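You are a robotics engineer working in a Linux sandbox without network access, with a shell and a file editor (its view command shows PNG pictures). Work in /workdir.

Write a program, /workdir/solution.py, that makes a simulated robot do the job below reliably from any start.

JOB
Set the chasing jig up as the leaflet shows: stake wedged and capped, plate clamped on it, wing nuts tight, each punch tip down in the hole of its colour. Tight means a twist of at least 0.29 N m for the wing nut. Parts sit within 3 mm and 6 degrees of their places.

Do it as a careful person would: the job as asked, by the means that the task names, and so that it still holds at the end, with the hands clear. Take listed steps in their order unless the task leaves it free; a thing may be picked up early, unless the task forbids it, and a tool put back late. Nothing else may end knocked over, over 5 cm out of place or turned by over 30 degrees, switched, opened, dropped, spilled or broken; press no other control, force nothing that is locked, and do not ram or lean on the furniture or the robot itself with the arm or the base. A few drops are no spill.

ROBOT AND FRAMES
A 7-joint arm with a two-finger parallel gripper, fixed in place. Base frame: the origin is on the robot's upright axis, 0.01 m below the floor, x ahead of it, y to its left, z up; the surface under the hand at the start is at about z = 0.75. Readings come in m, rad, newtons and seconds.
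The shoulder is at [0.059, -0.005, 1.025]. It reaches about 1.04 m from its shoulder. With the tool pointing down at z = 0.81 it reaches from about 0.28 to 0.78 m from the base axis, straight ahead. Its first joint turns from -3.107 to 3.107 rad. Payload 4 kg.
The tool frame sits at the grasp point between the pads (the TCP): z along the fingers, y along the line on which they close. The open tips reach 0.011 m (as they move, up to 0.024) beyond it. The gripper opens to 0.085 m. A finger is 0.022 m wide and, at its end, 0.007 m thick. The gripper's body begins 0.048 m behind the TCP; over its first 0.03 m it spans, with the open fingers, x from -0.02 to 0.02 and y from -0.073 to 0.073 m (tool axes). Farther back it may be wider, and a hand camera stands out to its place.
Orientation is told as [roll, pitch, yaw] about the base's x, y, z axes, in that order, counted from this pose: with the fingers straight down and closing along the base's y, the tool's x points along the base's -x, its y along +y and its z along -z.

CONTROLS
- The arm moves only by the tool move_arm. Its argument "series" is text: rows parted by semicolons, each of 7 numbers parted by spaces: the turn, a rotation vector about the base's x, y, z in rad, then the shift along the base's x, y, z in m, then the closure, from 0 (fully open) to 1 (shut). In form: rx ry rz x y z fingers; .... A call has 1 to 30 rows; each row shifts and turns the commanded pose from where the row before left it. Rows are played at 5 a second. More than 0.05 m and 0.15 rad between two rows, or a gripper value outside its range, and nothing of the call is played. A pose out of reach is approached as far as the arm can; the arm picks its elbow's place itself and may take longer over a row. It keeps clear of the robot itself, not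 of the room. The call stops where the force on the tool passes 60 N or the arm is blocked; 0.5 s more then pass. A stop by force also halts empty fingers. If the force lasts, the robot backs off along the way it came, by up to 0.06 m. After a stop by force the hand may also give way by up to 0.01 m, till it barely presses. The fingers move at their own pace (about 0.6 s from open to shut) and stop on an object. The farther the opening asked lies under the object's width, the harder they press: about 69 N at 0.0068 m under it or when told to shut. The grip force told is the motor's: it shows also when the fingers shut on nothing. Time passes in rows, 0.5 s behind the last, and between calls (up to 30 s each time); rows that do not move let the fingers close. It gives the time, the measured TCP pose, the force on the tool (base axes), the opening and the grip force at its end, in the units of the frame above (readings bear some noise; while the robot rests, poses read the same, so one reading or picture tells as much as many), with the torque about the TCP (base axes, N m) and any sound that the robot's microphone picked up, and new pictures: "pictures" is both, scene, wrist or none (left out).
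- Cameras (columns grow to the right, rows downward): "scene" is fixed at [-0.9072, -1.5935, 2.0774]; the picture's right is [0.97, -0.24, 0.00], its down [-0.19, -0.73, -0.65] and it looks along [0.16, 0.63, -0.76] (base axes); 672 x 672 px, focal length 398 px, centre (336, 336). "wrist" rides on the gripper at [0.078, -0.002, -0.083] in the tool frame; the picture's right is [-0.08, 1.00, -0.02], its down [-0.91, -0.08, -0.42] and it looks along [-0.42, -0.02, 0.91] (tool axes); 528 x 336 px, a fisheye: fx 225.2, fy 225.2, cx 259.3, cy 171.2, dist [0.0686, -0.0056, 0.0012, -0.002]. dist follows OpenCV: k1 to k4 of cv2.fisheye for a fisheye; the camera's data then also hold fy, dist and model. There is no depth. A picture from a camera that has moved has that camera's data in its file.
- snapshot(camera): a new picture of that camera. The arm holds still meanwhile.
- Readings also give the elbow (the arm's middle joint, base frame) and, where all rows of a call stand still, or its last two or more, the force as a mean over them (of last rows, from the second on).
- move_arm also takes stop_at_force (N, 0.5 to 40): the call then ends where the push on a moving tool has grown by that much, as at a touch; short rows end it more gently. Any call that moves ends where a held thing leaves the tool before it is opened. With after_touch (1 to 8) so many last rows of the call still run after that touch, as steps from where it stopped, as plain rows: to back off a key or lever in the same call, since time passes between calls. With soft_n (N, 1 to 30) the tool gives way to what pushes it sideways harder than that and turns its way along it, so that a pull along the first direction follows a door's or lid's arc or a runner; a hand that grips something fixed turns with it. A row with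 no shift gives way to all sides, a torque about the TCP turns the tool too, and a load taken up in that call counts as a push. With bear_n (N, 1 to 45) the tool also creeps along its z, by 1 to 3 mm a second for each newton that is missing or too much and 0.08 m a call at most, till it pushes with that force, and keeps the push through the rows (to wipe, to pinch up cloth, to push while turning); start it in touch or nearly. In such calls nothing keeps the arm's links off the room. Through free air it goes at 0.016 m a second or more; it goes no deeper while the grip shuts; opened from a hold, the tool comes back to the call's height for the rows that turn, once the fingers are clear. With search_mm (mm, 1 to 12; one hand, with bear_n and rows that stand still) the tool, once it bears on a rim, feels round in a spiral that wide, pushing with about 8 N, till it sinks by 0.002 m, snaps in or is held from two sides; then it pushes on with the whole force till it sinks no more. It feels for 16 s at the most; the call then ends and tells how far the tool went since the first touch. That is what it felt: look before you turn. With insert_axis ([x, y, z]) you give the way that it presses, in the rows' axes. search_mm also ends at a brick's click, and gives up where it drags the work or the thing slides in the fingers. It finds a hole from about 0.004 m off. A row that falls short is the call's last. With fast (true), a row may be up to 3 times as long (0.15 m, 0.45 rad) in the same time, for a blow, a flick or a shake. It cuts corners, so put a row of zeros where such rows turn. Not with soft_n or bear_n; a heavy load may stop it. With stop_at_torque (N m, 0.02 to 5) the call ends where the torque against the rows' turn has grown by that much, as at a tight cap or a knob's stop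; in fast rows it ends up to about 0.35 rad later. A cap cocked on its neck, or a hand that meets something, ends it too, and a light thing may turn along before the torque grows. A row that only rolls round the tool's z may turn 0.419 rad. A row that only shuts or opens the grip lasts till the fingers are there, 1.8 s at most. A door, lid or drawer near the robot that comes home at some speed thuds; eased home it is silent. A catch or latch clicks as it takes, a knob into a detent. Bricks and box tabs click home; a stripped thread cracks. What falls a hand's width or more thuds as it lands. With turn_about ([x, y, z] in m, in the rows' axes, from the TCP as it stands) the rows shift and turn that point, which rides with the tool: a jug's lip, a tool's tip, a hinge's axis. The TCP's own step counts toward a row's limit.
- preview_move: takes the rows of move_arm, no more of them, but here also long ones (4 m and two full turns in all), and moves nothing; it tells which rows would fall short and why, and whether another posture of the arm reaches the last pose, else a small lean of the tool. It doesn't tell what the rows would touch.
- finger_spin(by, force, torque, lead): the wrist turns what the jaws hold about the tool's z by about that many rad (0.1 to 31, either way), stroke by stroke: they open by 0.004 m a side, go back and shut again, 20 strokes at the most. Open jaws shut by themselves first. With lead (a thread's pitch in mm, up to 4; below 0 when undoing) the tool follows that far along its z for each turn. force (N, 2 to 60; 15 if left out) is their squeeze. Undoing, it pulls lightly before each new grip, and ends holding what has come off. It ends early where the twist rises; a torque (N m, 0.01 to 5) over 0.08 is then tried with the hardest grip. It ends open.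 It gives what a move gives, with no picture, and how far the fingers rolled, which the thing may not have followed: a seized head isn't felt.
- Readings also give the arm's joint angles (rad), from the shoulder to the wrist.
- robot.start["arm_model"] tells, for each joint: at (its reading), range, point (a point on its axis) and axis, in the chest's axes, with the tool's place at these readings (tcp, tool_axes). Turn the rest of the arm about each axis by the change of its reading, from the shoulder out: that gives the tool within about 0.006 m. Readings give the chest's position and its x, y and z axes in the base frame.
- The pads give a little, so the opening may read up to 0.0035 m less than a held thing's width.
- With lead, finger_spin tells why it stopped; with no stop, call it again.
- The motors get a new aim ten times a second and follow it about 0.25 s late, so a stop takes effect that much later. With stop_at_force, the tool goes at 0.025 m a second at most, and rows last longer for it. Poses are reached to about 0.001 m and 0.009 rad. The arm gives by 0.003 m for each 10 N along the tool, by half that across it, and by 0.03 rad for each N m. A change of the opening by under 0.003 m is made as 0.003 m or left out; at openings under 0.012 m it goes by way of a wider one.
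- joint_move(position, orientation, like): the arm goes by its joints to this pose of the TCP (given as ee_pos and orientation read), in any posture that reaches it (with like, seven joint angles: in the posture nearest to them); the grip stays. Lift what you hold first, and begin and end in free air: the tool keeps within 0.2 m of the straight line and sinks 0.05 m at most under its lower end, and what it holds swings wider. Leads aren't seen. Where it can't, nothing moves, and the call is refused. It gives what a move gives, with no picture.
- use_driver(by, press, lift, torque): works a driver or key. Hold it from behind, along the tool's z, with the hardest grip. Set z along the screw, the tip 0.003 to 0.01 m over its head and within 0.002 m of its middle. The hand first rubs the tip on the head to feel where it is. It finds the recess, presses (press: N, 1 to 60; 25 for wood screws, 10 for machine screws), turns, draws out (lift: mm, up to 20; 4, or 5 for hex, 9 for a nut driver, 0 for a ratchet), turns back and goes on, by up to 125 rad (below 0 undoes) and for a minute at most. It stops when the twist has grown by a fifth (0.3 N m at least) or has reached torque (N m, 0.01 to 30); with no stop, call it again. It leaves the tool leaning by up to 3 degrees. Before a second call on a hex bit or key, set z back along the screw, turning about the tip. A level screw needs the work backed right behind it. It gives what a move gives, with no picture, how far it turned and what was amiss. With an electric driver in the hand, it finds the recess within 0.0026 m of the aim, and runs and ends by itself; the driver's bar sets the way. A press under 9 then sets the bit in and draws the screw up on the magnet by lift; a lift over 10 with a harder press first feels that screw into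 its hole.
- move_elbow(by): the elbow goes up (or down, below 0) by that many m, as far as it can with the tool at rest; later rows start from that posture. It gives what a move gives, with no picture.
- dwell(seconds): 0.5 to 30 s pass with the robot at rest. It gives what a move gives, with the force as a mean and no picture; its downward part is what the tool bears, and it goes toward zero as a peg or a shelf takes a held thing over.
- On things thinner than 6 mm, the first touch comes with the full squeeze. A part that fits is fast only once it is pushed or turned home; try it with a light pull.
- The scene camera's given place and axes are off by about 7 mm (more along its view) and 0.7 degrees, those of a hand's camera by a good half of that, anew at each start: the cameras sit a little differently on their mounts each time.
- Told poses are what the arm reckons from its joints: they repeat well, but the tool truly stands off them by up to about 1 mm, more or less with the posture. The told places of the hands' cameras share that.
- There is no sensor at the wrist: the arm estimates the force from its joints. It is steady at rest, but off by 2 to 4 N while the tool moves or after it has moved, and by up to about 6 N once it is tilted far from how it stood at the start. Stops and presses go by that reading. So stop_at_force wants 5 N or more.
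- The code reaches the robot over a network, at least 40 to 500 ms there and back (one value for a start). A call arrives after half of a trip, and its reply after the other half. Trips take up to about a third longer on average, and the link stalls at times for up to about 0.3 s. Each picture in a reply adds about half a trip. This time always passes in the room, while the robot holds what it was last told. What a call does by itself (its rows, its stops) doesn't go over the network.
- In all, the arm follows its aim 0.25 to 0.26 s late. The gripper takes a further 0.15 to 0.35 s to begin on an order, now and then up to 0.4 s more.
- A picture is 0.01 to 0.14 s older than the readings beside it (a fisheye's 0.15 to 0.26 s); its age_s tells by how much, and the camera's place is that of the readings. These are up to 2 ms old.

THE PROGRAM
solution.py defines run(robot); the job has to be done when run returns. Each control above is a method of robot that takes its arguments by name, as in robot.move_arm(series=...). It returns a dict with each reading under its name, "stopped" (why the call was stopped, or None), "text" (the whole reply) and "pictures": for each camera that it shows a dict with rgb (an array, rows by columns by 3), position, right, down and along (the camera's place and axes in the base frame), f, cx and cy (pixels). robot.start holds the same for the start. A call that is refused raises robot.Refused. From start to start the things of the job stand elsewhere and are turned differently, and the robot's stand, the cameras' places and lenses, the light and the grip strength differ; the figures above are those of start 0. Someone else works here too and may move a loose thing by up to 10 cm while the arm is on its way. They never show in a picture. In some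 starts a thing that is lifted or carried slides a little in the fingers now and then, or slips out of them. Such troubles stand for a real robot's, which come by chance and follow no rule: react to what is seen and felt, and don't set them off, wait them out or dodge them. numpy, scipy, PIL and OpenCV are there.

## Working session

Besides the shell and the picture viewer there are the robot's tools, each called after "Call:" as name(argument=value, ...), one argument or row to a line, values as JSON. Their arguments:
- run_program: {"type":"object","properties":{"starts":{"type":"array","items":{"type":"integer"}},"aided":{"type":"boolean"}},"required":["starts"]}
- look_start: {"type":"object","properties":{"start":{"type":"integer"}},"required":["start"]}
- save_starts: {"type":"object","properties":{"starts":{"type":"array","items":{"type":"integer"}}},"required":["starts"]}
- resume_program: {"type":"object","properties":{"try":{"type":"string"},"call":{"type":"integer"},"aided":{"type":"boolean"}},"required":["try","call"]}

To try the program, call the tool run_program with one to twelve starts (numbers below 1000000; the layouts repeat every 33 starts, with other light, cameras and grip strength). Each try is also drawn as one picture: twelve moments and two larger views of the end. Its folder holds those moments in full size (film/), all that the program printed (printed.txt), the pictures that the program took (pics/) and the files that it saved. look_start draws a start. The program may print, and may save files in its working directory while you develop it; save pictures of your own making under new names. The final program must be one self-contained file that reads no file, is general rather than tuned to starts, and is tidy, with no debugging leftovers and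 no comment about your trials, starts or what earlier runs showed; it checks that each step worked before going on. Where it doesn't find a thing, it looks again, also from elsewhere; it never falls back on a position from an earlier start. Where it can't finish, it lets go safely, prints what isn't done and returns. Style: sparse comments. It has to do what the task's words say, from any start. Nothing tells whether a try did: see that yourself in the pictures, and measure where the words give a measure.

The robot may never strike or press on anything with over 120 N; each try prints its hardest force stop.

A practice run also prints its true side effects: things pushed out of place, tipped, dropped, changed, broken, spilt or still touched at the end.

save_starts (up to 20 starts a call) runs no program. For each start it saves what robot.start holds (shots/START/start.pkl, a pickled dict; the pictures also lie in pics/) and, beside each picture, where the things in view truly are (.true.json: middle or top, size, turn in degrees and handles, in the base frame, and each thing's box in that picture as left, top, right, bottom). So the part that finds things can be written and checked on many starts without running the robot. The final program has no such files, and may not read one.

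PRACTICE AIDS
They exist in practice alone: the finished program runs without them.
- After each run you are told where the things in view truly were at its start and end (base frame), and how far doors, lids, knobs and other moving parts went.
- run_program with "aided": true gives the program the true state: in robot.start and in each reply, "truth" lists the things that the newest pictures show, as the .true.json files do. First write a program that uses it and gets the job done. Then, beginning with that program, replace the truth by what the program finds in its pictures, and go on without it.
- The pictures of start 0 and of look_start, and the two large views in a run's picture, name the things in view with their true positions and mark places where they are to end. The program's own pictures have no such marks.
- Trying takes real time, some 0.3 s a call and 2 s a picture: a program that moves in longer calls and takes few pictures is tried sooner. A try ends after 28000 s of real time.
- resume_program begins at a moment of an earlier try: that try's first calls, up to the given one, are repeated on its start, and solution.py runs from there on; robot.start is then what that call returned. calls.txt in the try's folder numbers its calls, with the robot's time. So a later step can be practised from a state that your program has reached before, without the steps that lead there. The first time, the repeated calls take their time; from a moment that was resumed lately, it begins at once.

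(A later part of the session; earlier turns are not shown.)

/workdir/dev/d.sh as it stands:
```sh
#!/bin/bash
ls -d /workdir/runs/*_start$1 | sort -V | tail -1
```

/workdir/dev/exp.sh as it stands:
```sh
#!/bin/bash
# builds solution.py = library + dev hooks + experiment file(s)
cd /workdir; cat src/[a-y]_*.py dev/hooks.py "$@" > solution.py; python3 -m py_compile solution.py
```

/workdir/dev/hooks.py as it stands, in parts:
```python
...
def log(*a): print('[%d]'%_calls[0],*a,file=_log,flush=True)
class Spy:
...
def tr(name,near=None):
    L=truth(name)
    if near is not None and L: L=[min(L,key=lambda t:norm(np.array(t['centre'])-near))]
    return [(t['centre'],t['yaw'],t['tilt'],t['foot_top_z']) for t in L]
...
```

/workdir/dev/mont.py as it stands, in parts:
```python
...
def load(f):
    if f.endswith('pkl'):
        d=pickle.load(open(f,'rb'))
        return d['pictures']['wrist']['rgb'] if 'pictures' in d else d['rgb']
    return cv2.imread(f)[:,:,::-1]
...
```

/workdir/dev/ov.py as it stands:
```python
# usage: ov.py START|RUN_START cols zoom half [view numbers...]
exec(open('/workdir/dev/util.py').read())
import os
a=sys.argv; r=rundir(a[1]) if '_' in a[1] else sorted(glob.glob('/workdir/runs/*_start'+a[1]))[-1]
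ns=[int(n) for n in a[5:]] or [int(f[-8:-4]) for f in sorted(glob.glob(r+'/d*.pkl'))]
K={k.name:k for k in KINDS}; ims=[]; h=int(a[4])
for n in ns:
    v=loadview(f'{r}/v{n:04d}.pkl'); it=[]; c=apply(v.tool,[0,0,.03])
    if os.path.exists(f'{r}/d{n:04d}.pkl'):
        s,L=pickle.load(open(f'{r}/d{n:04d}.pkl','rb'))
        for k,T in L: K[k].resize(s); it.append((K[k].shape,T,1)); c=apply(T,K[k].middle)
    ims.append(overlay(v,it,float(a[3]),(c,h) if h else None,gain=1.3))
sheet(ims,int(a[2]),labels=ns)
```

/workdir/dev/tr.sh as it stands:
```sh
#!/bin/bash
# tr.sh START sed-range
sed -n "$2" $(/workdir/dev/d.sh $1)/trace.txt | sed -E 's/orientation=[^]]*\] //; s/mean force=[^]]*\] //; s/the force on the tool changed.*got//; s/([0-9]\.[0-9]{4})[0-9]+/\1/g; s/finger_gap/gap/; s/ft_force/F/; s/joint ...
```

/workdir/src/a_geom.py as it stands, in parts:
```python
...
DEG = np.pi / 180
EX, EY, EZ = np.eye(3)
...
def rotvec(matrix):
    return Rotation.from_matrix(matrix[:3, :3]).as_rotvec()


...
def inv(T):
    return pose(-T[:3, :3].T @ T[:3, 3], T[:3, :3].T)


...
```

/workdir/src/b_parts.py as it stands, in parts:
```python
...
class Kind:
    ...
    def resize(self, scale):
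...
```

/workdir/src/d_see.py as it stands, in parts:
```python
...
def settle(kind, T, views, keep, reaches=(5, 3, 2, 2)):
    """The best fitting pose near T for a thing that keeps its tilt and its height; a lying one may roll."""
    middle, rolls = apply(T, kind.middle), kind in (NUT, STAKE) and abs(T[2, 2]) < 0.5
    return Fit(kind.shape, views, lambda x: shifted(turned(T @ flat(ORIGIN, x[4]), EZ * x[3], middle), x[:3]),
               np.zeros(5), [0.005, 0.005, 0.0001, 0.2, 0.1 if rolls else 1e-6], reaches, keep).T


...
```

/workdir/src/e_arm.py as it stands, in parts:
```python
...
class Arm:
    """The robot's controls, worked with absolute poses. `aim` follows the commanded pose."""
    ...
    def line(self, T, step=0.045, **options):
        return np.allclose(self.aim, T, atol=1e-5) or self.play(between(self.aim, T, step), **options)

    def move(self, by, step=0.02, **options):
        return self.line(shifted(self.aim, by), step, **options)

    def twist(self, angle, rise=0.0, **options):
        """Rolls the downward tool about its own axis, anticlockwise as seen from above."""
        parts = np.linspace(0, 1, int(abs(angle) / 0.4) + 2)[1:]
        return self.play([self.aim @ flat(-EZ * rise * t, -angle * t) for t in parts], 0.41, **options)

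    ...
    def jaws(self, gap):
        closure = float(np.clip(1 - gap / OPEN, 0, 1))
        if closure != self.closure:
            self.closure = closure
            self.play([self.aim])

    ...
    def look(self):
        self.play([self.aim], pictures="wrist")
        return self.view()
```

Call:
resume_program(
  try="021_start4",
  call=186,
  aided=true,
)

```text
start 4: the program ran to its end; ended at 819 s after 204 calls; force stops 0; side effects: cb nut1 is still touched; picture: runs/024_start4/film.png
truly, at the start (base frame, m): round steel stake middle [0.642, 0.143, 0.778], turned 40.0 degrees; pale wedge middle [0.564, 0.533, 0.751], turned 111.0 degrees; leather cap middle [0.713, 0.476, 0.75], turned 64.0 degrees; fish scale plate middle [0.392, 0.344, 0.75], turned -87.0 degrees; clamp dog middle [0.391, -0.248, 0.746], turned -92.0 degrees; clamp dog middle [0.444, -0.419, 0.746], turned 107.0 degrees; clamp dog middle [0.429, -0.324, 0.746], turned -168.0 degrees; red banded punch middle [0.486, -0.24, 0.794], turned 153.0 degrees; yellow banded punch middle [0.485, -0.197, 0.794], turned -121.0 degrees; green banded punch middle [0.484, -0.111, 0.794], turned -101.0 degrees; blue banded punch middle [0.485, -0.154, 0.794], turned -74.0 degrees; wing nut middle [0.351, -0.173, 0.749], turned -106.0 degrees; wing nut middle [0.579, -0.089, 0.749], turned 122.0 degrees; wing nut middle [0.579, -0.271, 0.749], turned -178.0 degrees; punch stand middle [0.485, -0.175, 0.766], turned -89.0 degrees
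truly, at the end (base frame, m): pale wedge middle [0.443, 0.121, 0.795], turned -87.0 degrees; fish scale plate middle [0.461, 0.125, 0.863], turned 51.0 degrees; clamp dog middle [0.554, 0.126, 0.877], turned 3.0 degrees; clamp dog middle [0.41, 0.2, 0.877], turned 123.0 degrees; wing nut middle [0.646, 0.226, 0.748], turned -121.0 degrees; wing nut middle [0.556, 0.127, 0.892], turned -153.0 degrees; wing nut middle [0.579, -0.271, 0.749], turned -178.0 degrees; stake keeper middle [0.596, 0.322, 0.76], turned -123.0 degrees; leaflet middle [0.856, 0.182, 0.865], turned -86.0 degrees; punch stand middle [0.485, -0.175, 0.766], turned -89.0 degrees
```

```bash
cd /workdir && cat $(dev/d.sh 4)/log.txt | cut -c1-200
```

```text
[0] ===== wing nut 1 t 370.7 cpu 0
[5] inspect wing nut 0.94 | err [-1.1 -0.3 -0.3] yaw 0.4 tilt 90 
[9]   slant | err [-0.6 -0.1 -0.2] yaw 0.5 tilt 90  roll 1
[9] plan wing nut inf
[9]   detour crosswise 2.93
[12] hover wing nut 0.01 [-1.397   0.7763  0.0004] | err [-15.   87.7   0.8] yaw -7.2 tilt 90 
[12] TROUBLE the wing nut is not where it was
[14] again wing nut 0.84 | err [-1.2 -0.2  0.7] yaw -2.6 tilt 90 
[16] inspect wing nut 1.05 | err [-0.8  0.3  0.7] yaw 0.0 tilt 90 
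[19]   slant | err [-0.9  0.1  0.7] yaw 1.2 tilt 90  roll -18
[19] plan wing nut inf
[19]   detour righted 7.42
[19]   detour crosswise 1.28
[23] hover wing nut 1.17 [0.4208 0.0473 0.0024] | err [-0.5  0.1  0.7] yaw 0.1 tilt 90 
[26] TROUBLE a part slipped out of the fingers
[28] TROUBLE a part slipped out of the fingers
[30] inspect wing nut 0.08 | err [-1.5 15.  -2.3] yaw 5.0 tilt 0 
[30] TROUBLE the wing nut is not where it was
[32] again wing nut 0.99 | err [0.5 0.3 0.2] yaw -0.4 tilt 0 
[34] inspect wing nut 1.05 | err [ 0.9 -0.2  0.2] yaw -1.6 tilt 0 
[34] plan wing nut 0.0
[37] hover wing nut 1.15 [-0.4093 -0.4687  0.0047] | err [ 0.5 -0.6  0.2] yaw -0.6 tilt 0 
[39] gripped wing nut 0.0 35.8
[40] ref [-0.1  0.1 -0. ] | err [-0.4  0.7  0.3] yaw -1.6 tilt 0 
[44] reseat wing nut 0.62 0.68 [ 0.  -0.1  0.1] [ 0.2  2.  -0.1] | err [ 0.  -0.  -0.1] yaw -1.3 tilt 0  gap 0.0
[44] jig shift [ 0.   0.3 -0. ] 0.79
[47] pressed -2.4 [-0.1 -0.2 -2.4] [ 2.1  1.1 -0.9]
[48] stroke 0 True [ 0.5  0.5 -1. ] 3.14 [0.7 2.  4.6] [-0.01, 0.19, 0.14] 0.0387
[52] stroke 1 True [ 0.4  0.5 -2.7] -3.13 [3.2 2.9 1.5] [0.03, 0.15, 0.02] 0.0387
[56] stroke 2 True [ 0.5  0.4 -3.6] 3.14 [3.6 0.  0.9] [0.02, 0.28, 0.06] 0.0387
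[60] stroke 3 True [ 0.5 -0.9 -4.5] -3.14 [4.4 1.1 1.4] [0.0, 0.34, 0.03] 0.0387
[64] stroke 4 True [ 0.6  0.5 -5.4] -3.14 [3.7 0.6 0.9] [0.22, 0.26, 0.09] 0.0387
[68] stroke 5 True [ 0.4 -0.1 -5.7] 3.14 [ 3.2 -0.2 -0.2] [-0.17, 0.03, 0.07] 0.0387
[72] stroke 6 True [ 0.5 -0.5 -6.8] -3.14 [3.7 1.6 1.1] [-0.11, 0.32, 0.0] 0.0387
[76] stroke 7 True [ 0.5 -0.5 -7.5] -3.14 [ 1.7 -1.3  3.1] [-0.01, 0.24, 0.12] 0.0387
[80] stroke 8 True [ 0.6 -0.5 -8.9] 3.14 [ 4.3 -0.4  0.2] [-0.1, 0.33, 0.18] 0.0387
[84] stroke 9 True [ 0.4  0.7 -9.5] -3.14 [ 2.8 -0.8  0.6] [0.06, 0.14, 0.02] 0.0387
[88] stroke 10 True [  0.5   0.9 -10.2] -3.14 [ 4.3 -0.4  0.9] [0.16, 0.22, 0.02] 0.0387
[92] stroke 11 True [  0.4  -0.7 -10.4] 3.14 [ 3.1 -2.7  0.2] [0.19, 0.27, -0.07] 0.0387
[96] TROUBLE a part slipped out of the fingers
[100] again wing nut 0.88 | err [  25.9  125.6 -144.3] yaw 13.2 tilt 0 
[100] again wing nut 0.61 | err [  45.2  -80.2 -141.8] yaw 40.1 tilt 0 
[100] again wing nut 0.53 | err [  47.6 -128.2 -141.8] yaw 40.9 tilt 0 
[100] again wing nut 0.47 | err [  39.7   17.5 -144.3] yaw -41.4 tilt 0 
[100] again wing nut 0.45 | err [  38.9   52.  -141.8] yaw 40.6 tilt 0 
[100] again wing nut 0.26 | err [  37.7  119.4 -144.3] yaw -27.2 tilt 0 
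[100] again wing nut 0.15 | err [  51.2 -140.3 -144.3] yaw 43.7 tilt 0 
[102] again wing nut 0.61 | err [  32.8  117.5 -144.3] yaw 36.8 tilt 0 
[102] again wing nut 0.61 | err [  45.2  -80.2 -141.8] yaw 40.1 tilt 0 
[102] again wing nut 0.54 | err [  30.9  122.2 -144.3] yaw 12.0 tilt 0 
[102] again wing nut 0.53 | err [  47.6 -128.2 -141.8] yaw 40.9 tilt 0 
[102] again wing nut 0.5 | err [  38.7   99.9 -141.8] yaw -39.6 tilt 0 
[102] again wing nut 0.45 | err [  36.6   92.1 -144.3] yaw -38.7 tilt 0 
[102] again wing nut 0.15 | err [  51.2 -140.3 -144.3] yaw 43.7 tilt 0 
[104] again wing nut 0.65 | err [  32.4  117.8 -144.3] yaw 37.8 tilt 0 
[104] again wing nut 0.62 | err [  30.3  122.1 -144.3] yaw 11.9 tilt 0 
[104] again wing nut 0.6 | err [  35.9  100.5 -141.8] yaw 43.7 tilt 0 
[104] again wing nut 0.52 | err [  45.2  -80.4 -141.8] yaw 39.9 tilt 0 
[104] again wing nut 0.52 | err [  44.5 -139.3 -144.3] yaw -42.7 tilt 0 
[104] again wing nut 0.44 | err [  36.8   85.9 -144.3] yaw -33.5 tilt 0 
[104] again wing nut 0.4 | err [  48.1 -135.  -141.8] yaw 38.3 tilt 0 
[108] again wing nut 0.71 | err [  29.4  124.2 -144.3] yaw 10.2 tilt 0 
[108] again wing nut 0.64 | err [  50.  -138.7 -141.8] yaw -40.0 tilt 0 
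[108] again wing nut 0.6 | err [  48.8 -116.6 -141.8] yaw -39.9 tilt 0 
[108] again wing nut 0.59 | err [  33.5  117.9 -144.3] yaw 42.7 tilt 0 
[108] again wing nut 0.59 | err [  46.3 -156.2 -144.3] yaw 1.6 tilt 0 
[108] again wing nut 0.55 | err [  48.9 -159.3 -144.3] yaw -33.1 tilt 0 
[108] again wing nut 0.52 | err [  44.9 -130.6 -144.3] yaw -41.1 tilt 0 
[108] again wing nut 0.51 | err [  45.9 -101.8 -141.8] yaw 42.4 tilt 0 
[126] inspect wing nut 1.09 | err [ 0.2 -0.3 -0.3] yaw 0.1 tilt 90 
[128]   slant | err [ 0.6 -0.3 -0.2] yaw -0.5 tilt 90  roll -1
[128] plan wing nut inf
[128]   detour righted 5.52
[128]   detour crosswise 1.5
[131] hover wing nut 0.93 [-0.0959  0.235   0.0037] | err [ 0.5 -0.1 -0.2] yaw 0.5 tilt 90 
[134] gripped wing nut 0.0 35.2
[135] ref [ 0.1 -0.5  0. ] | err [-0.3  0.2 -0.2] yaw 0.2 tilt 91 
[139] reseat wing nut 0.75 0.75 [ 0.  -0.  -0.4] [-0.   0.9  0.1] | err [0.3 0.2 0.4] yaw -0.7 tilt 91  gap 0.0
[140] set down 0.3
[144] inspect wing nut 1.03 | err [0.3 0.4 1.1] yaw 0.6 tilt 90 
[146]   slant | err [0.3 0.8 1. ] yaw 0.1 tilt 90  roll -18
[146] plan wing nut inf
[146]   detour righted 3.98
[151] hover wing nut 0.98 [ 0.4344 -0.2742 -0.0006] | err [0.7 0.5 1. ] yaw -0.4 tilt 90 
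[153] gripped wing nut 1.7 36.0
[154] ref [0.1 0.1 0.1] | err [0.8 0.7 1.1] yaw 0.4 tilt 90 
[158] reseat wing nut 0.42 0.52 [ 0.4  0.3 -0.4] [0.  6.8 0. ] | err [-0.1  0.3 -1.3] yaw -2.4 tilt 1  gap 0.0
[158]    SLID | err [ 0.3  0.6 -1.6] yaw -2.4 tilt 1 
[159] set down 0.8
[165] inspect wing nut 0.97 | err [-0.7  0.1 -0.9] yaw 2.1 tilt 0 
[165] plan wing nut 0.12
[168] hover wing nut 0.87 [-0.2249  0.1118  0.0026] | err [-1.   0.2 -0.9] yaw -0.5 tilt 0 
[171] gripped wing nut 0.1 35.3
[172] ref [-0. -0. -0.] | err [-0.7 -0.3 -0.5] yaw 0.6 tilt 0 
[176] reseat wing nut 0.6 0.64 [-0.1  0.1 -0.2] [-0.  -7.1 -0.2] | err [-0.5 -0.1  0. ] yaw 0.8 tilt 7  gap 0.0
[176] jig shift [ 0.2  0.1 -0. ] 0.86
[180] pressed 2.5 [-0.2 -0.2  2.5] [1.1 0.1 1.5]
[182] searched 1.8 [-1.4 -0.4  1.8] [-1.6  0.5  8.3]
[184] reseat wing nut 0.45 0.55 [ 0.  -0.1 -4. ] [-0.1 -3.9 -0.1] | err [-0.2 -0.2 -0.7] yaw 0.6 tilt 7  gap 0.0
[184] jig shift [ 0.1  0.1 -0. ] 0.64
[186] pressed 2.1 [-0.5 -0.3  2.1] [-1.5  0.3  7.3]
[188] searched 1.2 [-2.8  2.7  1.2] [-4.4 -9.1 14.4]
[189] stroke 0 True [3.7 6.3 4.3] 3.1 [ 6.  -1.   6.5] [-0.26, 0.25, 0.01] 0.0387
[193] stroke 1 True [-0.5  8.5 -0.6] 3.1 [ 0.9 -0.2  1.9] [-0.01, 0.31, 0.12] 0.0365
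[197] stroke 2 True [-0.5  7.9 -0.3] 3.1 [2.1 3.2 2.5] [-0.13, 0.13, 0.01] 0.0368
[201] stroke 3 True [-0.1  9.2  1.3] 3.09 [ 1.2 -1.1  4.8] [-0.07, 0.31, 0.08] 0.0368
[204] TROUBLE a part slipped out of the fingers
[204] Traceback (most recent call last):
  File "solution.py", line 1627, in run
    save_state(job,i); log('=====',name,'t',job.arm.reply['time'],'cpu',round(time.process_time())); job.attempt(step)
                                                                                                     ~~~~~~~~~~~^^^^^^
  File "solution.py", line 1557, in attempt
    raise trouble
  File "solution.py", line 1553, in attempt
    return step()
  File "solution.py", line 1517, in nut
    arm.jaws(width - 0.002)
    ~~~~~~~~^^^^^^^^^^^^^^^
  File "solution.py", line 804, in jaws
    self.play([self.aim])
    ~~~~~~~~~^^^^^^^^^^^^
  File "solution.py", line 745, in play
    reply = self.note(self.robot.move_arm(series=series(self.aim, part, self.closure), **options))
  File "solution.py", line 737, in note
    raise Slipped("a part slipped out of the fingers")
<run_path>.Slipped: a part slipped out of the fingers
```

```bash
cd /workdir && dev/tr.sh 4 '23,28p;47,52p;88,97p' 330; python3 dev/ov.py 4 4 3 55 23 40 44 154 158 172 176 184
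```

```text
23 move_arm {'pictures': 'wrist', 'n': 1, 'd': [0.0, 0.0, 0.0], 'g': 52.8} -> ee_pos=[0.5978, -0.1706, 0.8053] F=[1.0, 0.4, 0.4] torque=[-0.11, 0.18, 0.19] gap=0.0536 g=0.1 q=[-0.283, 0.843, 0.052, 1.375, -0.054, 0.929, -2.089] joints allow=[1.571, -5.934]
24 move_arm {'stop_at_force': 9, 'n': 2, 'd': [0.3, 0.0, -40.0], 'g': 52.8} -> ee_pos=[0.5977, -0.1709, 0.7648] F=[0.7, -0.4, 1.7] torque=[0.13, 0.18, 0.09] gap=0.0536 g=0.2 q=[-0.291, 0.906, 0.037, 1.396, -0.044, 0.845, -2.096] joints allow=[1.571, -5.934]
25 move_arm {'n': 1, 'd': [0.0, 0.0, 0.0], 'g': 52.8} -> ee_pos=[0.5977, -0.1706, 0.7651] F=[0.4, -0.5, 1.1] torque=[0.15, 0.12, 0.02] gap=0.0536 g=0.1 q=[-0.284, 0.902, 0.044, 1.401, -0.04, 0.838, -2.103] joints allow=[1.571, -5.934]
26 move_arm {'n': 1, 'd': [0.0, 0.0, 0.0], 'g': 24.8} -> stopped=stopped in row 1: the held thing left the tool; the commanded pose is now the measured one ee_pos=[0.599, -0.1716, 0.7716] F=[1.9, 0.4, 3.3] torque=[0.01, 0.2, 0.0] gap=0.0264 g=4.6 q=[-0.286, 0.895, 0.044, 1.393, -0.042, 0.853, -2.101] joints allow=[1.571, -5.934]
27 move_arm {'n': 1, 'd': [0.0, 0.0, 40.0], 'g': 24.8} -> ee_pos=[0.598, -0.1713, 0.809] F=[1.1, -0.1, 0.0] torque=[0.02, 0.23, 0.1] gap=0.0256 g=33.6 q=[-0.279, 0.838, 0.054, 1.374, -0.045, 0.934, -2.1] joints allow=[1.571, -5.934]
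28 joint_move {'position': [0.6462, -0.1452, 0.8310], 'orientation': [-5.5511e-17, 0.3490, 0.7853], 'like': [-0.1061, 1.0684, -0.0, 0.8452, 0.2711, 1.4569, -2.3122]} -> stopped=the held thing left the tool; the commanded pose is now the measured one ee_pos=[0.5979, -0.1714, 0.8088] F=[0.6, 0.3, 0.9] torque=[-0.05, 0.12, 0.13] ga
47 move_arm {'stop_at_force': 8, 'n': 3, 'd': [0.0, 0.0, -7.8], 'g': 26.7} -> ee_pos=[0.5561, 0.1266, 0.9215] F=[2.1, 1.1, -0.9] torque=[-0.05, 0.24, 0.27] gap=0.0387 g=36.4 q=[0.227, 0.59, -0.038, 1.457, 0.028, 1.1, 1.353] joints allow=[5.236, -2.443]
48 move_arm {'bear_n': 4, 'stop_at_torque': 0.5, 'n': 8, 'd': [0.0, 0.0, 0.0], 'g': 26.7} -> ee_pos=[0.5563, 0.1273, 0.9209] F=[0.7, 2.0, 4.6] torque=[-0.01, 0.19, 0.14] gap=0.0387 g=35.7 q=[0.663, 0.654, 0.707, 1.484, -0.445, 1.164, -1.405] joints allow=[2.094, -5.585]
49 move_arm {'n': 1, 'd': [0.0, 0.0, 0.0], 'g': 49.7} -> ee_pos=[0.556, 0.1265, 0.9198] F=[1.3, 0.5, 1.3] torque=[-0.11, 0.16, 0.03] gap=0.0496 g=0.0 q=[0.67, 0.656, 0.71, 1.485, -0.44, 1.162, -1.41] joints allow=[2.094, -5.585]
50 move_arm {'n': 8, 'd': [0.0, 0.0, 0.0], 'g': 49.7} -> ee_pos=[0.5556, 0.1263, 0.9201] F=[-0.2, 0.8, 0.6] torque=[-0.09, 0.15, 0.03] gap=0.0496 g=0.1 q=[-0.337, 0.887, -1.171, 1.45, 0.822, 1.335, 0.75] joints allow=[5.236, -2.618]
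51 move_arm {'n': 1, 'd': [0.0, 0.0, 0.0], 'g': 36.7} -> ee_pos=[0.5556, 0.1261, 0.9202] F=[0.4, 0.5, 1.3] torque=[-0.12, 0.22, 0.13] gap=0.0387 g=17.7 q=[-0.337, 0.885, -1.166, 1.449, 0.819, 1.335, 0.744] joints allow=[5.236, -2.618]
52 move_arm {'stop_at_torque': 0.5, 'n': 8, 'd': [0.0, 0.0, -0.6], 'g': 36.7} -> ee_pos=[0.5562, 0.1273, 0.9192] F=[3.2, 2.9, 1.5] torque=[0.03, 0.15, 0.02] gap=0.0387 g=21.8 q=[0.89, 0.852, 1.232, 1.503, -0.813, 1.356, -1.112] joints allow=[2.094, -5.585]
88 move_arm {'stop_at_torque': 0.5, 'n': 8, 'd': [0.0, 0.0, -0.6], 'g': 36.7} -> ee_pos=[0.5563, 0.1277, 0.9117] F=[4.3, -0.4, 0.9] torque=[0.16, 0.22, 0.02] gap=0.0387 g=17.0 q=[0.89, 0.862, 1.229, 1.511, -0.824, 1.346, -1.11] joints allow=[2.094, -5.585]
89 move_arm {'n': 1, 'd': [0.0, 0.0, 0.0], 'g': 49.7} -> ee_pos=[0.5554, 0.1264, 0.9122] F=[2.4, 0.4, 1.0] torque=[0.1, 0.44, 0.0] gap=0.0496 g=0.0 q=[0.89, 0.859, 1.227, 1.517, -0.822, 1.342, -1.107] joints allow=[2.094, -5.585]
90 move_arm {'n': 8, 'd': [0.0, 0.0, 0.0], 'g': 49.7} -> ee_pos=[0.5558, 0.1264, 0.9119] F=[1.2, 1.3, -0.1] torque=[-0.14, 0.25, 0.05] gap=0.0496 g=0.1 q=[-0.335, 0.895, -1.161, 1.461, 0.829, 1.319, 0.735] joints allow=[5.236, -2.618]
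91 move_arm {'n': 1, 'd': [0.0, 0.0, 0.0], 'g': 36.7} -> ee_pos=[0.5557, 0.1276, 0.9123] F=[1.1, 1.4, -0.3] torque=[-0.11, 0.2, 0.08] gap=0.0387 g=17.3 q=[-0.332, 0.895, -1.161, 1.459, 0.829, 1.321, 0.733] joints allow=[5.236, -2.618]
92 move_arm {'stop_at_torque': 0.5, 'n': 8, 'd': [0.0, 0.0, -0.6], 'g': 36.7} -> ee_pos=[0.5562, 0.1261, 0.9115] F=[3.1, -2.7, 0.2] torque=[0.19, 0.27, -0.07] gap=0.0387 g=17.1 q=[0.888, 0.864, 1.229, 1.513, -0.822, 1.344, -1.115] joints allow=[2.094, -5.585]
93 move_arm {'n': 1, 'd': [0.0, 0.0, 0.0], 'g': 49.7} -> ee_pos=[0.5553, 0.1261, 0.9106] F=[2.0, -0.6, 0.2] torque=[0.29, 0.41, 0.08] gap=0.0496 g=0.0 q=[0.89, 0.862, 1.225, 1.517, -0.82, 1.339, -1.107] joints allow=[2.094, -5.585]
94 move_arm {'n': 8, 'd': [0.0, 0.0, 0.0], 'g': 49.7} -> ee_pos=[0.5557, 0.1267, 0.9108] F=[0.1, 0.8, 0.9] torque=[-0.15, 0.01, 0.04] gap=0.0496 g=0.0 q=[-0.332, 0.899, -1.162, 1.461, 0.836, 1.323, 0.731] joints allow=[5.236, -2.618]
95 move_arm {'n': 1, 'd': [0.0, 0.0, 0.0], 'g': 36.7} -> ee_pos=[0.5557, 0.1272, 0.911] F=[0.2, 3.5, 0.8] torque=[-0.26, 0.01, -0.03] gap=0.0387 g=16.8 q=[-0.332, 0.899, -1.162, 1.459, 0.834, 1.323, 0.731] joints allow=[5.236, -2.618]
96 move_arm {'stop_at_torque': 0.5, 'n': 8, 'd': [0.0, 0.0, -0.6], 'g': 36.7} -> stopped=stopped in row 8: the held thing left the tool; the commanded pose is now the measured one ee_pos=[0.5561, 0.1266, 0.9099] F=[3.3, 1.0, 0.5] torque=[-0.05, 0.31, -0.04] gap=0.0376 g=1.3 q=[0.892, 0.866, 1.229, 1.515, -0.824, 1.34, -1.108] jo
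97 move_arm {'n': 1, 'd': [0.0, 0.0, 0.0], 'g': 85.0} -> ee_pos=[0.556, 0.1267, 0.9099] F=[1.5, 0.9, 0.6] torque=[-0.06, 0.33, -0.03] gap=0.0851 g=0.1 q=[0.892, 0.866, 1.229, 1.515, -0.822, 1.339, -1.108] joints allow=[2.094, -5.585]
```

View /workdir/pics/m.png

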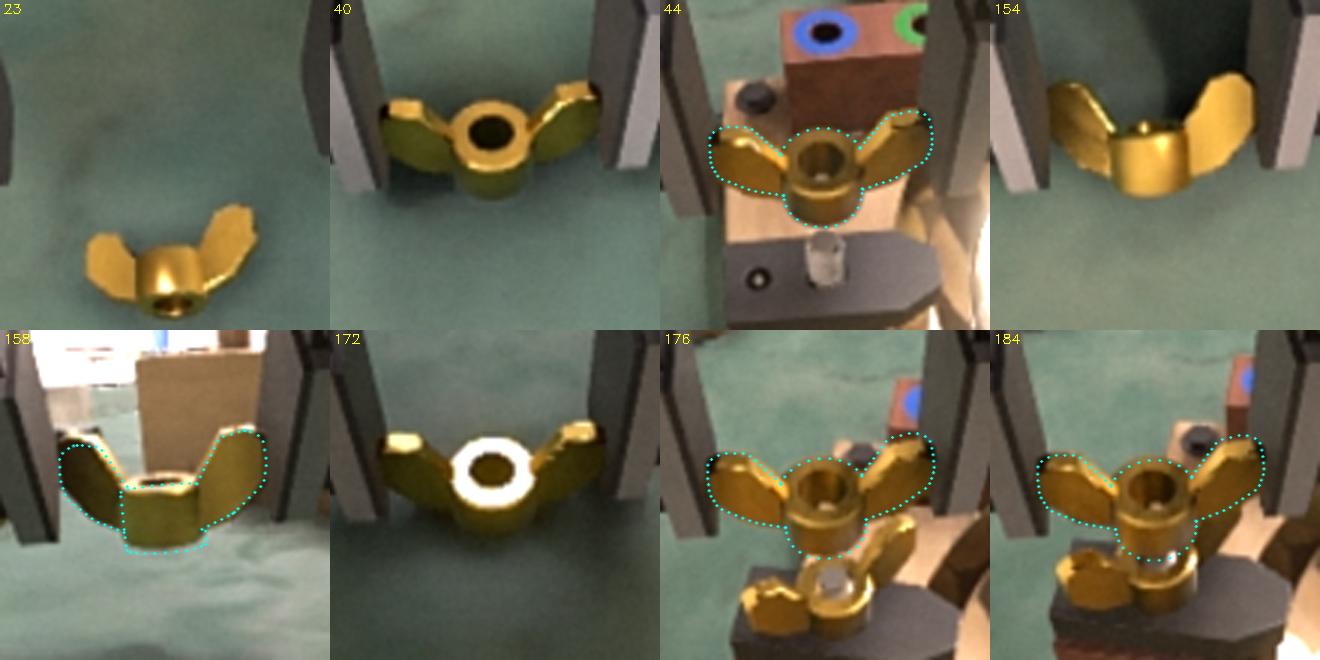

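```bash
cd /workdir && grep -l finger_spin runs/*/calls.txt; for f in $(grep -l finger_spin runs/*/calls.txt); do d=$(dirname $f); grep -B1 -A1 finger_spin $f | cut -c1-200; grep -B1 -h finger_spin $d/trace.txt | cut -c1-620; done
```

```text
runs/012_start4/calls.txt
107 263.6 s move_arm
108 329.1 s finger_spin
109 389.9 s finger_spin
110 460.6 s finger_spin
111 471.4 s finger_spin
112 472.1 s move_arm
45 move_arm {'bear_n': 5, 'n': 23, 'd': [0.0, 0.0, 0.0], 'g': 0.0} -> ee_pos=[0.4173, 0.0382, 0.9188] orientation=[-0.007, -0.002, 1.787] ft_force=[2.4, 2.1, 3.6] torque=[-0.05, 0.16, 0.19] finger_gap=0.0387 grip_force=36.1 joint angles=[0.525, 0.297, 0.536, 2.0, -0.197, 0.888, -1.239] joints allow=[2.967, -5.934]
46 finger_spin {'by': 20, 'force': 20, 'torque': 0.45, 'lead': 1.2} -> ee_pos=[0.418, 0.0374, 0.9161] orientation=[0.0, -0.002, -0.82] ft_force=[1.2, 0.2, 1.1] mean force=[1.17, 0.05, 1.1] torque=[0.01, 0.13, 0.07] finger_gap=0.0576 grip_force=0.0 joint angles=[1.072, 0.846, 1.67, 2.012, -0.869, 1.351, -3.061] fingers roll=15.184 strokes=6
47 finger_spin {'by': 20, 'force': 20, 'torque': 0.45, 'lead': 1.2} -> ee_pos=[0.4181, 0.0376, 0.9141] orientation=[-0.004, 0.007, -0.819] ft_force=[1.1, 0.8, 0.8] mean force=[1.05, 0.73, 0.6] torque=[-0.06, 0.27, 0.11] finger_gap=0.0576 grip_force=0.0 joint angles=[1.059, 0.853, 1.662, 2.009, -0.873, 1.358, -3.056] fingers roll=12.566 strokes=5
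48 finger_spin {'by': 20, 'force': 20, 'torque': 0.45, 'lead': 1.2} -> stopped=the grip shut on nothing ee_pos=[0.4178, 0.0376, 0.9092] orientation=[0.009, 0.001, 2.848] ft_force=[0.2, 0.4, 1.2] mean force=[0.18, 0.29, 1.32] torque=[-0.06, 0.16, 0.27] finger_gap=0.0147 grip_force=35.4 joint angles=[0.559, 0.326, 0.574, 2.007, -0.22, 0.871, -0.157] fingers roll=10.088 strokes=5
49 finger_spin {'by': 20, 'force': 20, 'torque': 0.45, 'lead': 1.2} -> stopped=the twist at the wrist rose to the torque asked for ee_pos=[0.4174, 0.0376, 0.9092] orientation=[0.007, 0.0, 2.843] ft_force=[0.9, 0.1, 1.4] mean force=[0.86, 0.09, 1.43] torque=[0.05, 0.18, 0.1] finger_gap=0.0227 grip_force=0.0 joint angles=[0.55, 0.325, 0.565, 2.009, -0.216, 0.871, -0.166] fingers roll=0.017 strokes=2
```

```bash
cd /workdir && cat > dev/e10.py <<'EOF'
def run(robot):
    arm=Arm(Spy(robot)); arm.closure=1-26.7/85
    arm.twist(-np.pi,bear_n=4)
    arm.jaws(.05); arm.twist(np.pi/2)
    T=arm.aim.copy(); T[:3,3]=[0.556,0.1266,0.9098]; arm.line(T,0.005); arm.settle(T)
    def ang(): return rotvec(arm.tool@inv(T))[2]
    for k in range(20):
        arm.jaws(0.004)
        free=arm.twist(-np.pi,stop_at_torque=0.35)
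        log('stroke',k,free,round(ang(),2),arm.tool[2,3],arm.force,arm.reply['torque'],arm.gap,arm.reply['stopped'])
        if not free: break
        arm.jaws(.05); arm.twist(np.pi)
    arm.look()
    for k in range(40):
        arm.twist(-2*DEG)
        log('more',k,round(ang()/DEG,1),arm.force,arm.reply['torque'],arm.gap,arm.reply['grip_force'],[l for l in arm.reply['text'].split('\n') if 'sound' in l or 'crack' in l])
        if k%5==4: arm.look(); log(tr('nut',T[:3,3]),tr('dog',T[:3,3]))
        if arm.reply['torque'][2]>2.5: break
    arm.jaws(.05); log(arm.reply['torque']); arm.move(EZ*.05); arm.look()
EOF
dev/exp.sh dev/e10.py; sed -n '232,235p' runs/024_start4/calls.txt; sed -n '46,49p' runs/024_start4/calls.txt; wc -l runs/024_start4/calls.txt
```

```text
232 458.5 s move_arm
233 459.7 s move_arm
234 465.0 s move_arm
235 466.1 s move_arm
46 113.9 s move_arm
47 116.3 s move_arm
48 117.7 s move_arm
49 118.5 s move_arm
390 runs/024_start4/calls.txt
```

Call:
resume_program(
  try="024_start4",
  call=233,
  aided=true,
)

```text
start 4: the program ran to its end; ended at 622 s after 107 calls; force stops 0; side effects: none; picture: runs/025_start4/film.png
truly, at the start (base frame, m): round steel stake middle [0.642, 0.143, 0.778], turned 40.0 degrees; pale wedge middle [0.564, 0.533, 0.751], turned 111.0 degrees; leather cap middle [0.713, 0.476, 0.75], turned 64.0 degrees; fish scale plate middle [0.392, 0.344, 0.75], turned -87.0 degrees; clamp dog middle [0.391, -0.248, 0.746], turned -92.0 degrees; clamp dog middle [0.444, -0.419, 0.746], turned 107.0 degrees; clamp dog middle [0.429, -0.324, 0.746], turned -168.0 degrees; red banded punch middle [0.486, -0.24, 0.794], turned 153.0 degrees; yellow banded punch middle [0.485, -0.197, 0.794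], turned -121.0 degrees; green banded punch middle [0.484, -0.111, 0.794], turned -101.0 degrees; blue banded punch middle [0.485, -0.154, 0.794], turned -74.0 degrees; wing nut middle [0.351, -0.173, 0.749], turned -106.0 degrees; wing nut middle [0.579, -0.089, 0.749], turned 122.0 degrees; wing nut middle [0.579, -0.271, 0.749], turned -178.0 degrees; punch stand middle [0.485, -0.175, 0.766], turned -89.0 degrees
truly, at the end (base frame, m): pale wedge middle [0.443, 0.121, 0.795], turned -87.0 degrees; fish scale plate middle [0.461, 0.125, 0.863], turned 50.0 degrees; clamp dog middle [0.555, 0.127, 0.877], turned 3.0 degrees; clamp dog middle [0.41, 0.2, 0.877], turned 123.0 degrees; green banded punch middle [0.484, -0.111, 0.794], turned -101.0 degrees; wing nut middle [0.351, -0.173, 0.749], turned -106.0 degrees; wing nut middle [0.556, 0.127, 0.892], turned 138.0 degrees; stake keeper middle [0.596, 0.322, 0.76], turned -123.0 degrees; leaflet middle [0.856, 0.182, 0.865], turned -86.0 degrees; punch stand middle [0.485, -0.175, 0.766], turned -89.0 degrees
```

```bash
cd /workdir && cat $(dev/d.sh 4)/log.txt | cut -c1-200
```

```text
[7] stroke 0 True 3.14 0.909 [ 3.5 -3.6  0.3] [0.14, 0.13, 0.11] 0.0157 None
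[11] stroke 1 True 3.14 0.909 [ 4.1 -2.6  0.6] [0.1, 0.23, 0.17] 0.0157 None
[15] stroke 2 True 3.14 0.9087 [ 3.5 -1.4  1. ] [0.12, 0.0, 0.03] 0.0157 None
[19] stroke 3 True -3.14 0.9091 [ 3.7 -1.2  0.2] [-0.08, 0.1, 0.16] 0.0157 None
[23] stroke 4 True 3.14 0.909 [ 4.5 -4.1  0.6] [-0.01, 0.25, 0.09] 0.0157 None
[27] stroke 5 True -3.14 0.9094 [ 3.2 -4.2  0.8] [0.12, 0.03, 0.14] 0.0157 None
[31] stroke 6 True -3.14 0.9093 [ 4.  -3.8  0.8] [-0.05, 0.21, 0.09] 0.0157 None
[35] stroke 7 True -3.14 0.909 [ 4.1 -3.8  0.6] [0.21, 0.13, -0.06] 0.0157 None
[39] stroke 8 True 3.14 0.9089 [ 2.7 -3.   1.2] [0.13, -0.06, -0.02] 0.0157 None
[43] stroke 9 True 3.14 0.9094 [ 3.5 -3.8  0.8] [-0.03, 0.06, 0.08] 0.0157 None
[47] stroke 10 True -3.14 0.9091 [ 4.4 -4.9 -0.3] [0.14, 0.33, 0.08] 0.0157 None
[51] stroke 11 True -3.13 0.9106 [2.9 0.1 0.6] [-0.14, 0.14, 0.37] 0.0144 None
[55] stroke 12 False -0.19 0.91 [ 0.3  0.2 -0.3] [0.04, 0.21, -0.24] 0.0147 stopped in row 2: the torque grew by the amount asked; the commanded pose is now the measured one
[57] more 0 -12.3 [-0.8 -0.4  0.2] [0.15, 0.22, 0.03] 0.0147 31.2 []
[58] more 1 -14.3 [-0.2 -0.3  0.2] [0.16, 0.27, 0.11] 0.0147 31.8 []
[59] more 2 -16.2 [0.1 0.1 1. ] [0.07, 0.08, 0.14] 0.0144 31.4 []
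[60] more 3 -18.0 [ 0.6 -0.2  0.4] [0.02, 0.08, 0.26] 0.0144 31.4 []
[61] more 4 -19.7 [ 0.6 -0.4  0.4] [-0.11, 0.08, 0.39] 0.0144 31.9 []
[62] [([0.556, 0.127, 0.892], -172.0, 0, [0.882, 0.902])] [([0.555, 0.127, 0.877], 3.0, 0, [0.872, 0.882])]
[63] more 5 -21.4 [1.3 0.8 0.5] [-0.12, -0.1, 0.72] 0.0147 32.2 []
[64] more 6 -23.1 [-0.3  0.2  0.5] [0.0, -0.25, 0.95] 0.0152 33.2 []
[65] more 7 -24.8 [1.  0.3 2.3] [-0.21, 0.44, 0.95] 0.0152 33.5 []
[66] more 8 -26.8 [0.8 0.3 2.1] [-0.32, 0.58, 0.99] 0.0157 33.4 []
[67] more 9 -28.7 [2.2 1.2 0.3] [-0.28, 0.62, 0.85] 0.0157 33.9 []
[68] [([0.556, 0.127, 0.892], -178.0, 0, [0.882, 0.902])] [([0.555, 0.127, 0.877], 3.0, 0, [0.872, 0.882])]
[69] more 10 -30.8 [ 0.8 -0.3  3.4] [-0.24, 0.56, 1.03] 0.0157 34.1 []
[70] more 11 -32.6 [ 1.7 -0.3  1.1] [-0.16, 0.72, 0.99] 0.016 34.6 []
[71] more 12 -34.6 [ 2.3 -0.1 -0.3] [-0.02, 0.67, 1.09] 0.016 35.2 []
[72] more 13 -36.4 [ 1.4  0.8 -0.4] [-0.01, -0.15, 1.16] 0.016 35.0 []
[73] more 14 -38.5 [1.8 1.1 0.2] [-0.14, -0.19, 1.27] 0.016 35.4 []
[74] [([0.556, 0.127, 0.892], 173.0, 0, [0.882, 0.902])] [([0.555, 0.127, 0.877], 3.0, 0, [0.872, 0.882])]
[75] more 15 -40.4 [ 3.1  1.1 -0.4] [-0.09, 0.27, 1.23] 0.0163 35.6 []
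[76] more 16 -42.2 [ 2.3 -0.2  1.6] [0.0, 0.76, 1.33] 0.0163 36.2 []
[77] more 17 -44.2 [ 2.2 -0.8  1.5] [0.03, 0.72, 1.24] 0.0168 35.7 []
[78] more 18 -46.0 [ 2.5 -0.3  0.3] [0.02, 0.39, 1.25] 0.0168 35.8 []
[79] more 19 -48.1 [1.1 0.1 1.7] [-0.07, 0.34, 1.37] 0.0173 35.8 []
[80] [([0.556, 0.127, 0.892], 165.0, 0, [0.882, 0.902])] [([0.555, 0.127, 0.877], 3.0, 0, [0.872, 0.882])]
[81] more 20 -49.9 [ 2.3 -0.5  0.8] [0.04, 0.5, 1.41] 0.0173 35.9 []
[82] more 21 -51.9 [ 1.  -1.5  1.9] [-0.01, 0.44, 1.38] 0.0176 35.7 []
[83] more 22 -53.9 [ 1.2 -0.3  0.6] [0.01, 0.48, 1.46] 0.0176 35.6 []
[84] more 23 -55.7 [ 0.8 -0.2  1.4] [0.0, 0.52, 1.35] 0.0179 35.6 []
[85] more 24 -57.6 [ 1.1 -0.7  0.1] [-0.06, -0.08, 1.52] 0.0184 35.5 []
[86] [([0.556, 0.127, 0.892], 158.0, 0, [0.882, 0.902])] [([0.555, 0.127, 0.877], 3.0, 0, [0.872, 0.882])]
[87] more 25 -59.7 [ 1.2 -0.1  0. ] [-0.24, -0.09, 1.48] 0.0189 36.2 []
[88] more 26 -61.7 [ 1.2 -0.5  1.7] [-0.1, 0.57, 1.63] 0.0192 36.1 []
[89] more 27 -63.4 [ 1.3 -0.2  0.8] [-0.27, -0.11, 1.52] 0.0195 36.0 []
[90] more 28 -65.5 [ 0.4 -0.6  1.6] [-0.1, 0.32, 1.74] 0.0195 35.7 []
[91] more 29 -67.7 [ 2.2 -0.3  0.5] [0.07, 0.58, 1.79] 0.02 35.6 []
[92] [([0.556, 0.127, 0.892], 151.0, 0, [0.882, 0.902])] [([0.555, 0.127, 0.877], 3.0, 0, [0.872, 0.882])]
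[93] more 30 -69.5 [1.5 0.4 0.2] [-0.2, -0.03, 1.66] 0.0203 35.4 []
[94] more 31 -71.5 [1.  0.5 2. ] [-0.06, 0.46, 1.84] 0.0208 35.9 []
[95] more 32 -73.2 [1.2 0.5 2.8] [-0.09, 0.47, 1.88] 0.0211 35.8 []
[96] more 33 -75.1 [ 1.2 -0.1  1.2] [-0.33, -0.03, 1.78] 0.0211 35.7 []
[97] more 34 -77.1 [ 2.  -0.1  1.1] [-0.3, -0.01, 1.71] 0.0216 35.8 []
[98] [([0.556, 0.127, 0.892], 144.0, 0, [0.882, 0.902])] [([0.555, 0.127, 0.877], 3.0, 0, [0.872, 0.882])]
[99] more 35 -79.3 [2.2 0.1 0.9] [0.01, 0.57, 1.79] 0.0224 36.1 []
[100] more 36 -81.0 [1.2 0.1 1. ] [-0.37, 0.0, 1.85] 0.0227 36.4 []
[101] more 37 -83.2 [ 0.  -0.8  1.4] [-0.16, -0.05, 2.05] 0.0232 35.3 []
[102] more 38 -84.8 [0.3 0.4 1.7] [-0.18, -0.11, 2.19] 0.0237 36.0 []
[103] more 39 -86.8 [1.  0.2 2. ] [0.08, 0.39, 2.13] 0.024 36.2 []
[104] [([0.556, 0.127, 0.892], 138.0, 0, [0.882, 0.902])] [([0.555, 0.127, 0.877], 3.0, 0, [0.872, 0.882])]
[105] [0.04, 0.37, 0.06]
```

```bash
cd /workdir && python3 -c "
import json
d=json.load(open('shots/4/pics/000_scene.true.json')); print(d.keys()); print([t['name'] for t in d['things']]); print({k:v for k,v in d.items() if k!='things'})
"; python3 -c "
from PIL import Image
im=Image.open('/workdir/runs/025_start4/film.png'); print(im.size); w,h=im.size; im.crop((0,h-w//2,w,h)).save('/workdir/pics/m.png')"
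```

```text
dict_keys(['time_s', 'things'])
['round steel stake', 'pale wedge', 'leather cap', 'fish scale plate', 'clamp dog', 'clamp dog', 'clamp dog', 'red banded punch', 'yellow banded punch', 'green banded punch', 'blue banded punch', 'wing nut', 'wing nut', 'wing nut', 'punch stand']
{'time_s': 0.0}
(1280, 1000)
```

View /workdir/pics/m.png

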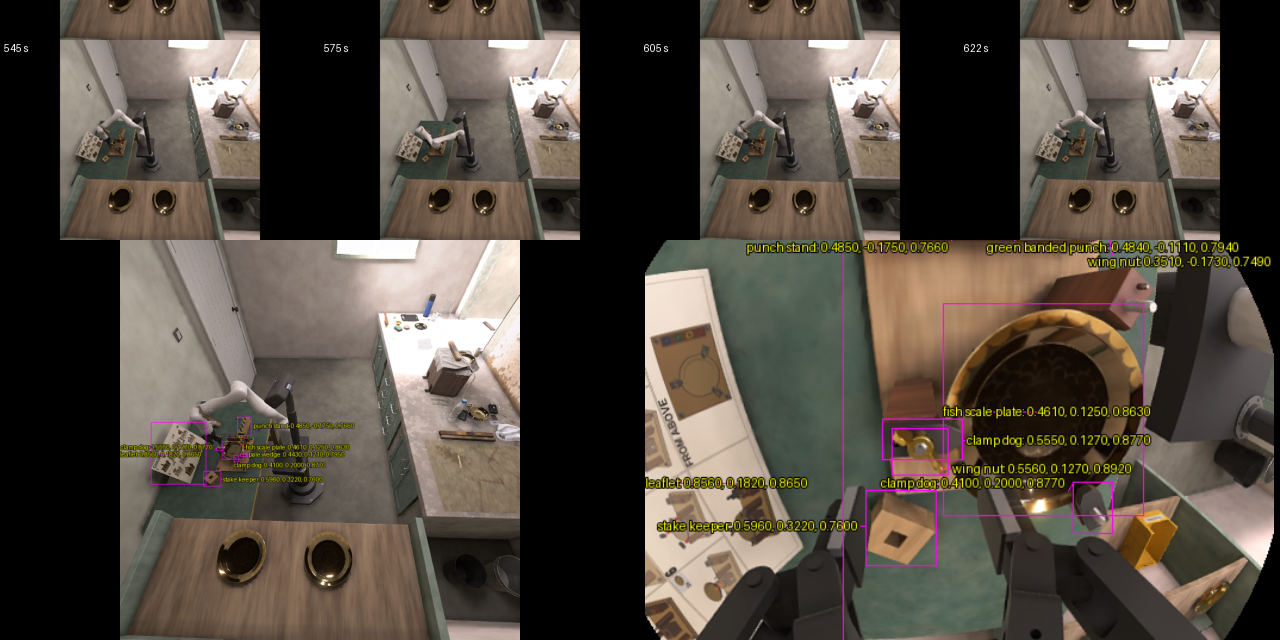

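```bash
cd /workdir && ls pics | head -50; ls runs/003_start5 runs/004_start4 | head -40
```

```text
h_0.png
h_11.png
h_13.png
h_16.png
h_18.png
h_19.png
h_2.png
h_21.png
h_24.png
h_26.png
h_27.png
h_6.png
h_7.png
h_8.png
m.png
m1.png
m13_13.png
m14_8.png
runs/003_start5:
calls.txt
film
film.png
pics
printed.txt
snap_001.pkl
snap_002.pkl
snap_003.pkl
snap_004.pkl
snap_005.pkl
snap_006.pkl
snap_007.pkl
snap_008.pkl
snap_009.pkl
snap_010.pkl
solution.py

runs/004_start4:
calls.txt
film
film.png
pics
printed.txt
snap_back0.pkl
snap_cap0.pkl
snap_cap1.pkl
snap_dog0.pkl
snap_dog1.pkl
snap_dog2.pkl
snap_front0.pkl
snap_front1.pkl
snap_jig0.pkl
snap_jig1.pkl
snap_jig2.pkl
snap_jig3.pkl
snap_jig4.pkl
snap_jig5.pkl
snap_nut0.pkl
snap_nut1.pkl
```

```bash
cd /workdir && cat > /tmp/t.py <<'EOF'
import glob,cv2,numpy as np
L=[]
for f in glob.glob('runs/00[34]_*/pics/*wrist.png'):
    im=cv2.imread(f); L.append(((im.min(2)>140).mean(),f))
L.sort(reverse=True); print(L[:6])
ims=[cv2.resize(cv2.imread(f),None,fx=1.5,fy=1.5,interpolation=cv2.INTER_CUBIC) for _,f in L[:4]]
cv2.imwrite('pics/m.png',np.vstack([np.hstack(ims[:2]),np.hstack(ims[2:])]))
EOF
python3 /tmp/t.py
```

```text
[(np.float64(0.5055352633477633), 'runs/003_start5/pics/007_wrist.png'), (np.float64(0.4694207702020202), 'runs/003_start5/pics/004_wrist.png'), (np.float64(0.4589590097402597), 'runs/003_start5/pics/002_wrist.png'), (np.float64(0.42857142857142855), 'runs/003_start5/pics/013_wrist.png'), (np.float64(0.3973777958152958), 'runs/003_start5/pics/009_wrist.png'), (np.float64(0.37325261544011545), 'runs/003_start5/pics/011_wrist.png')]
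```

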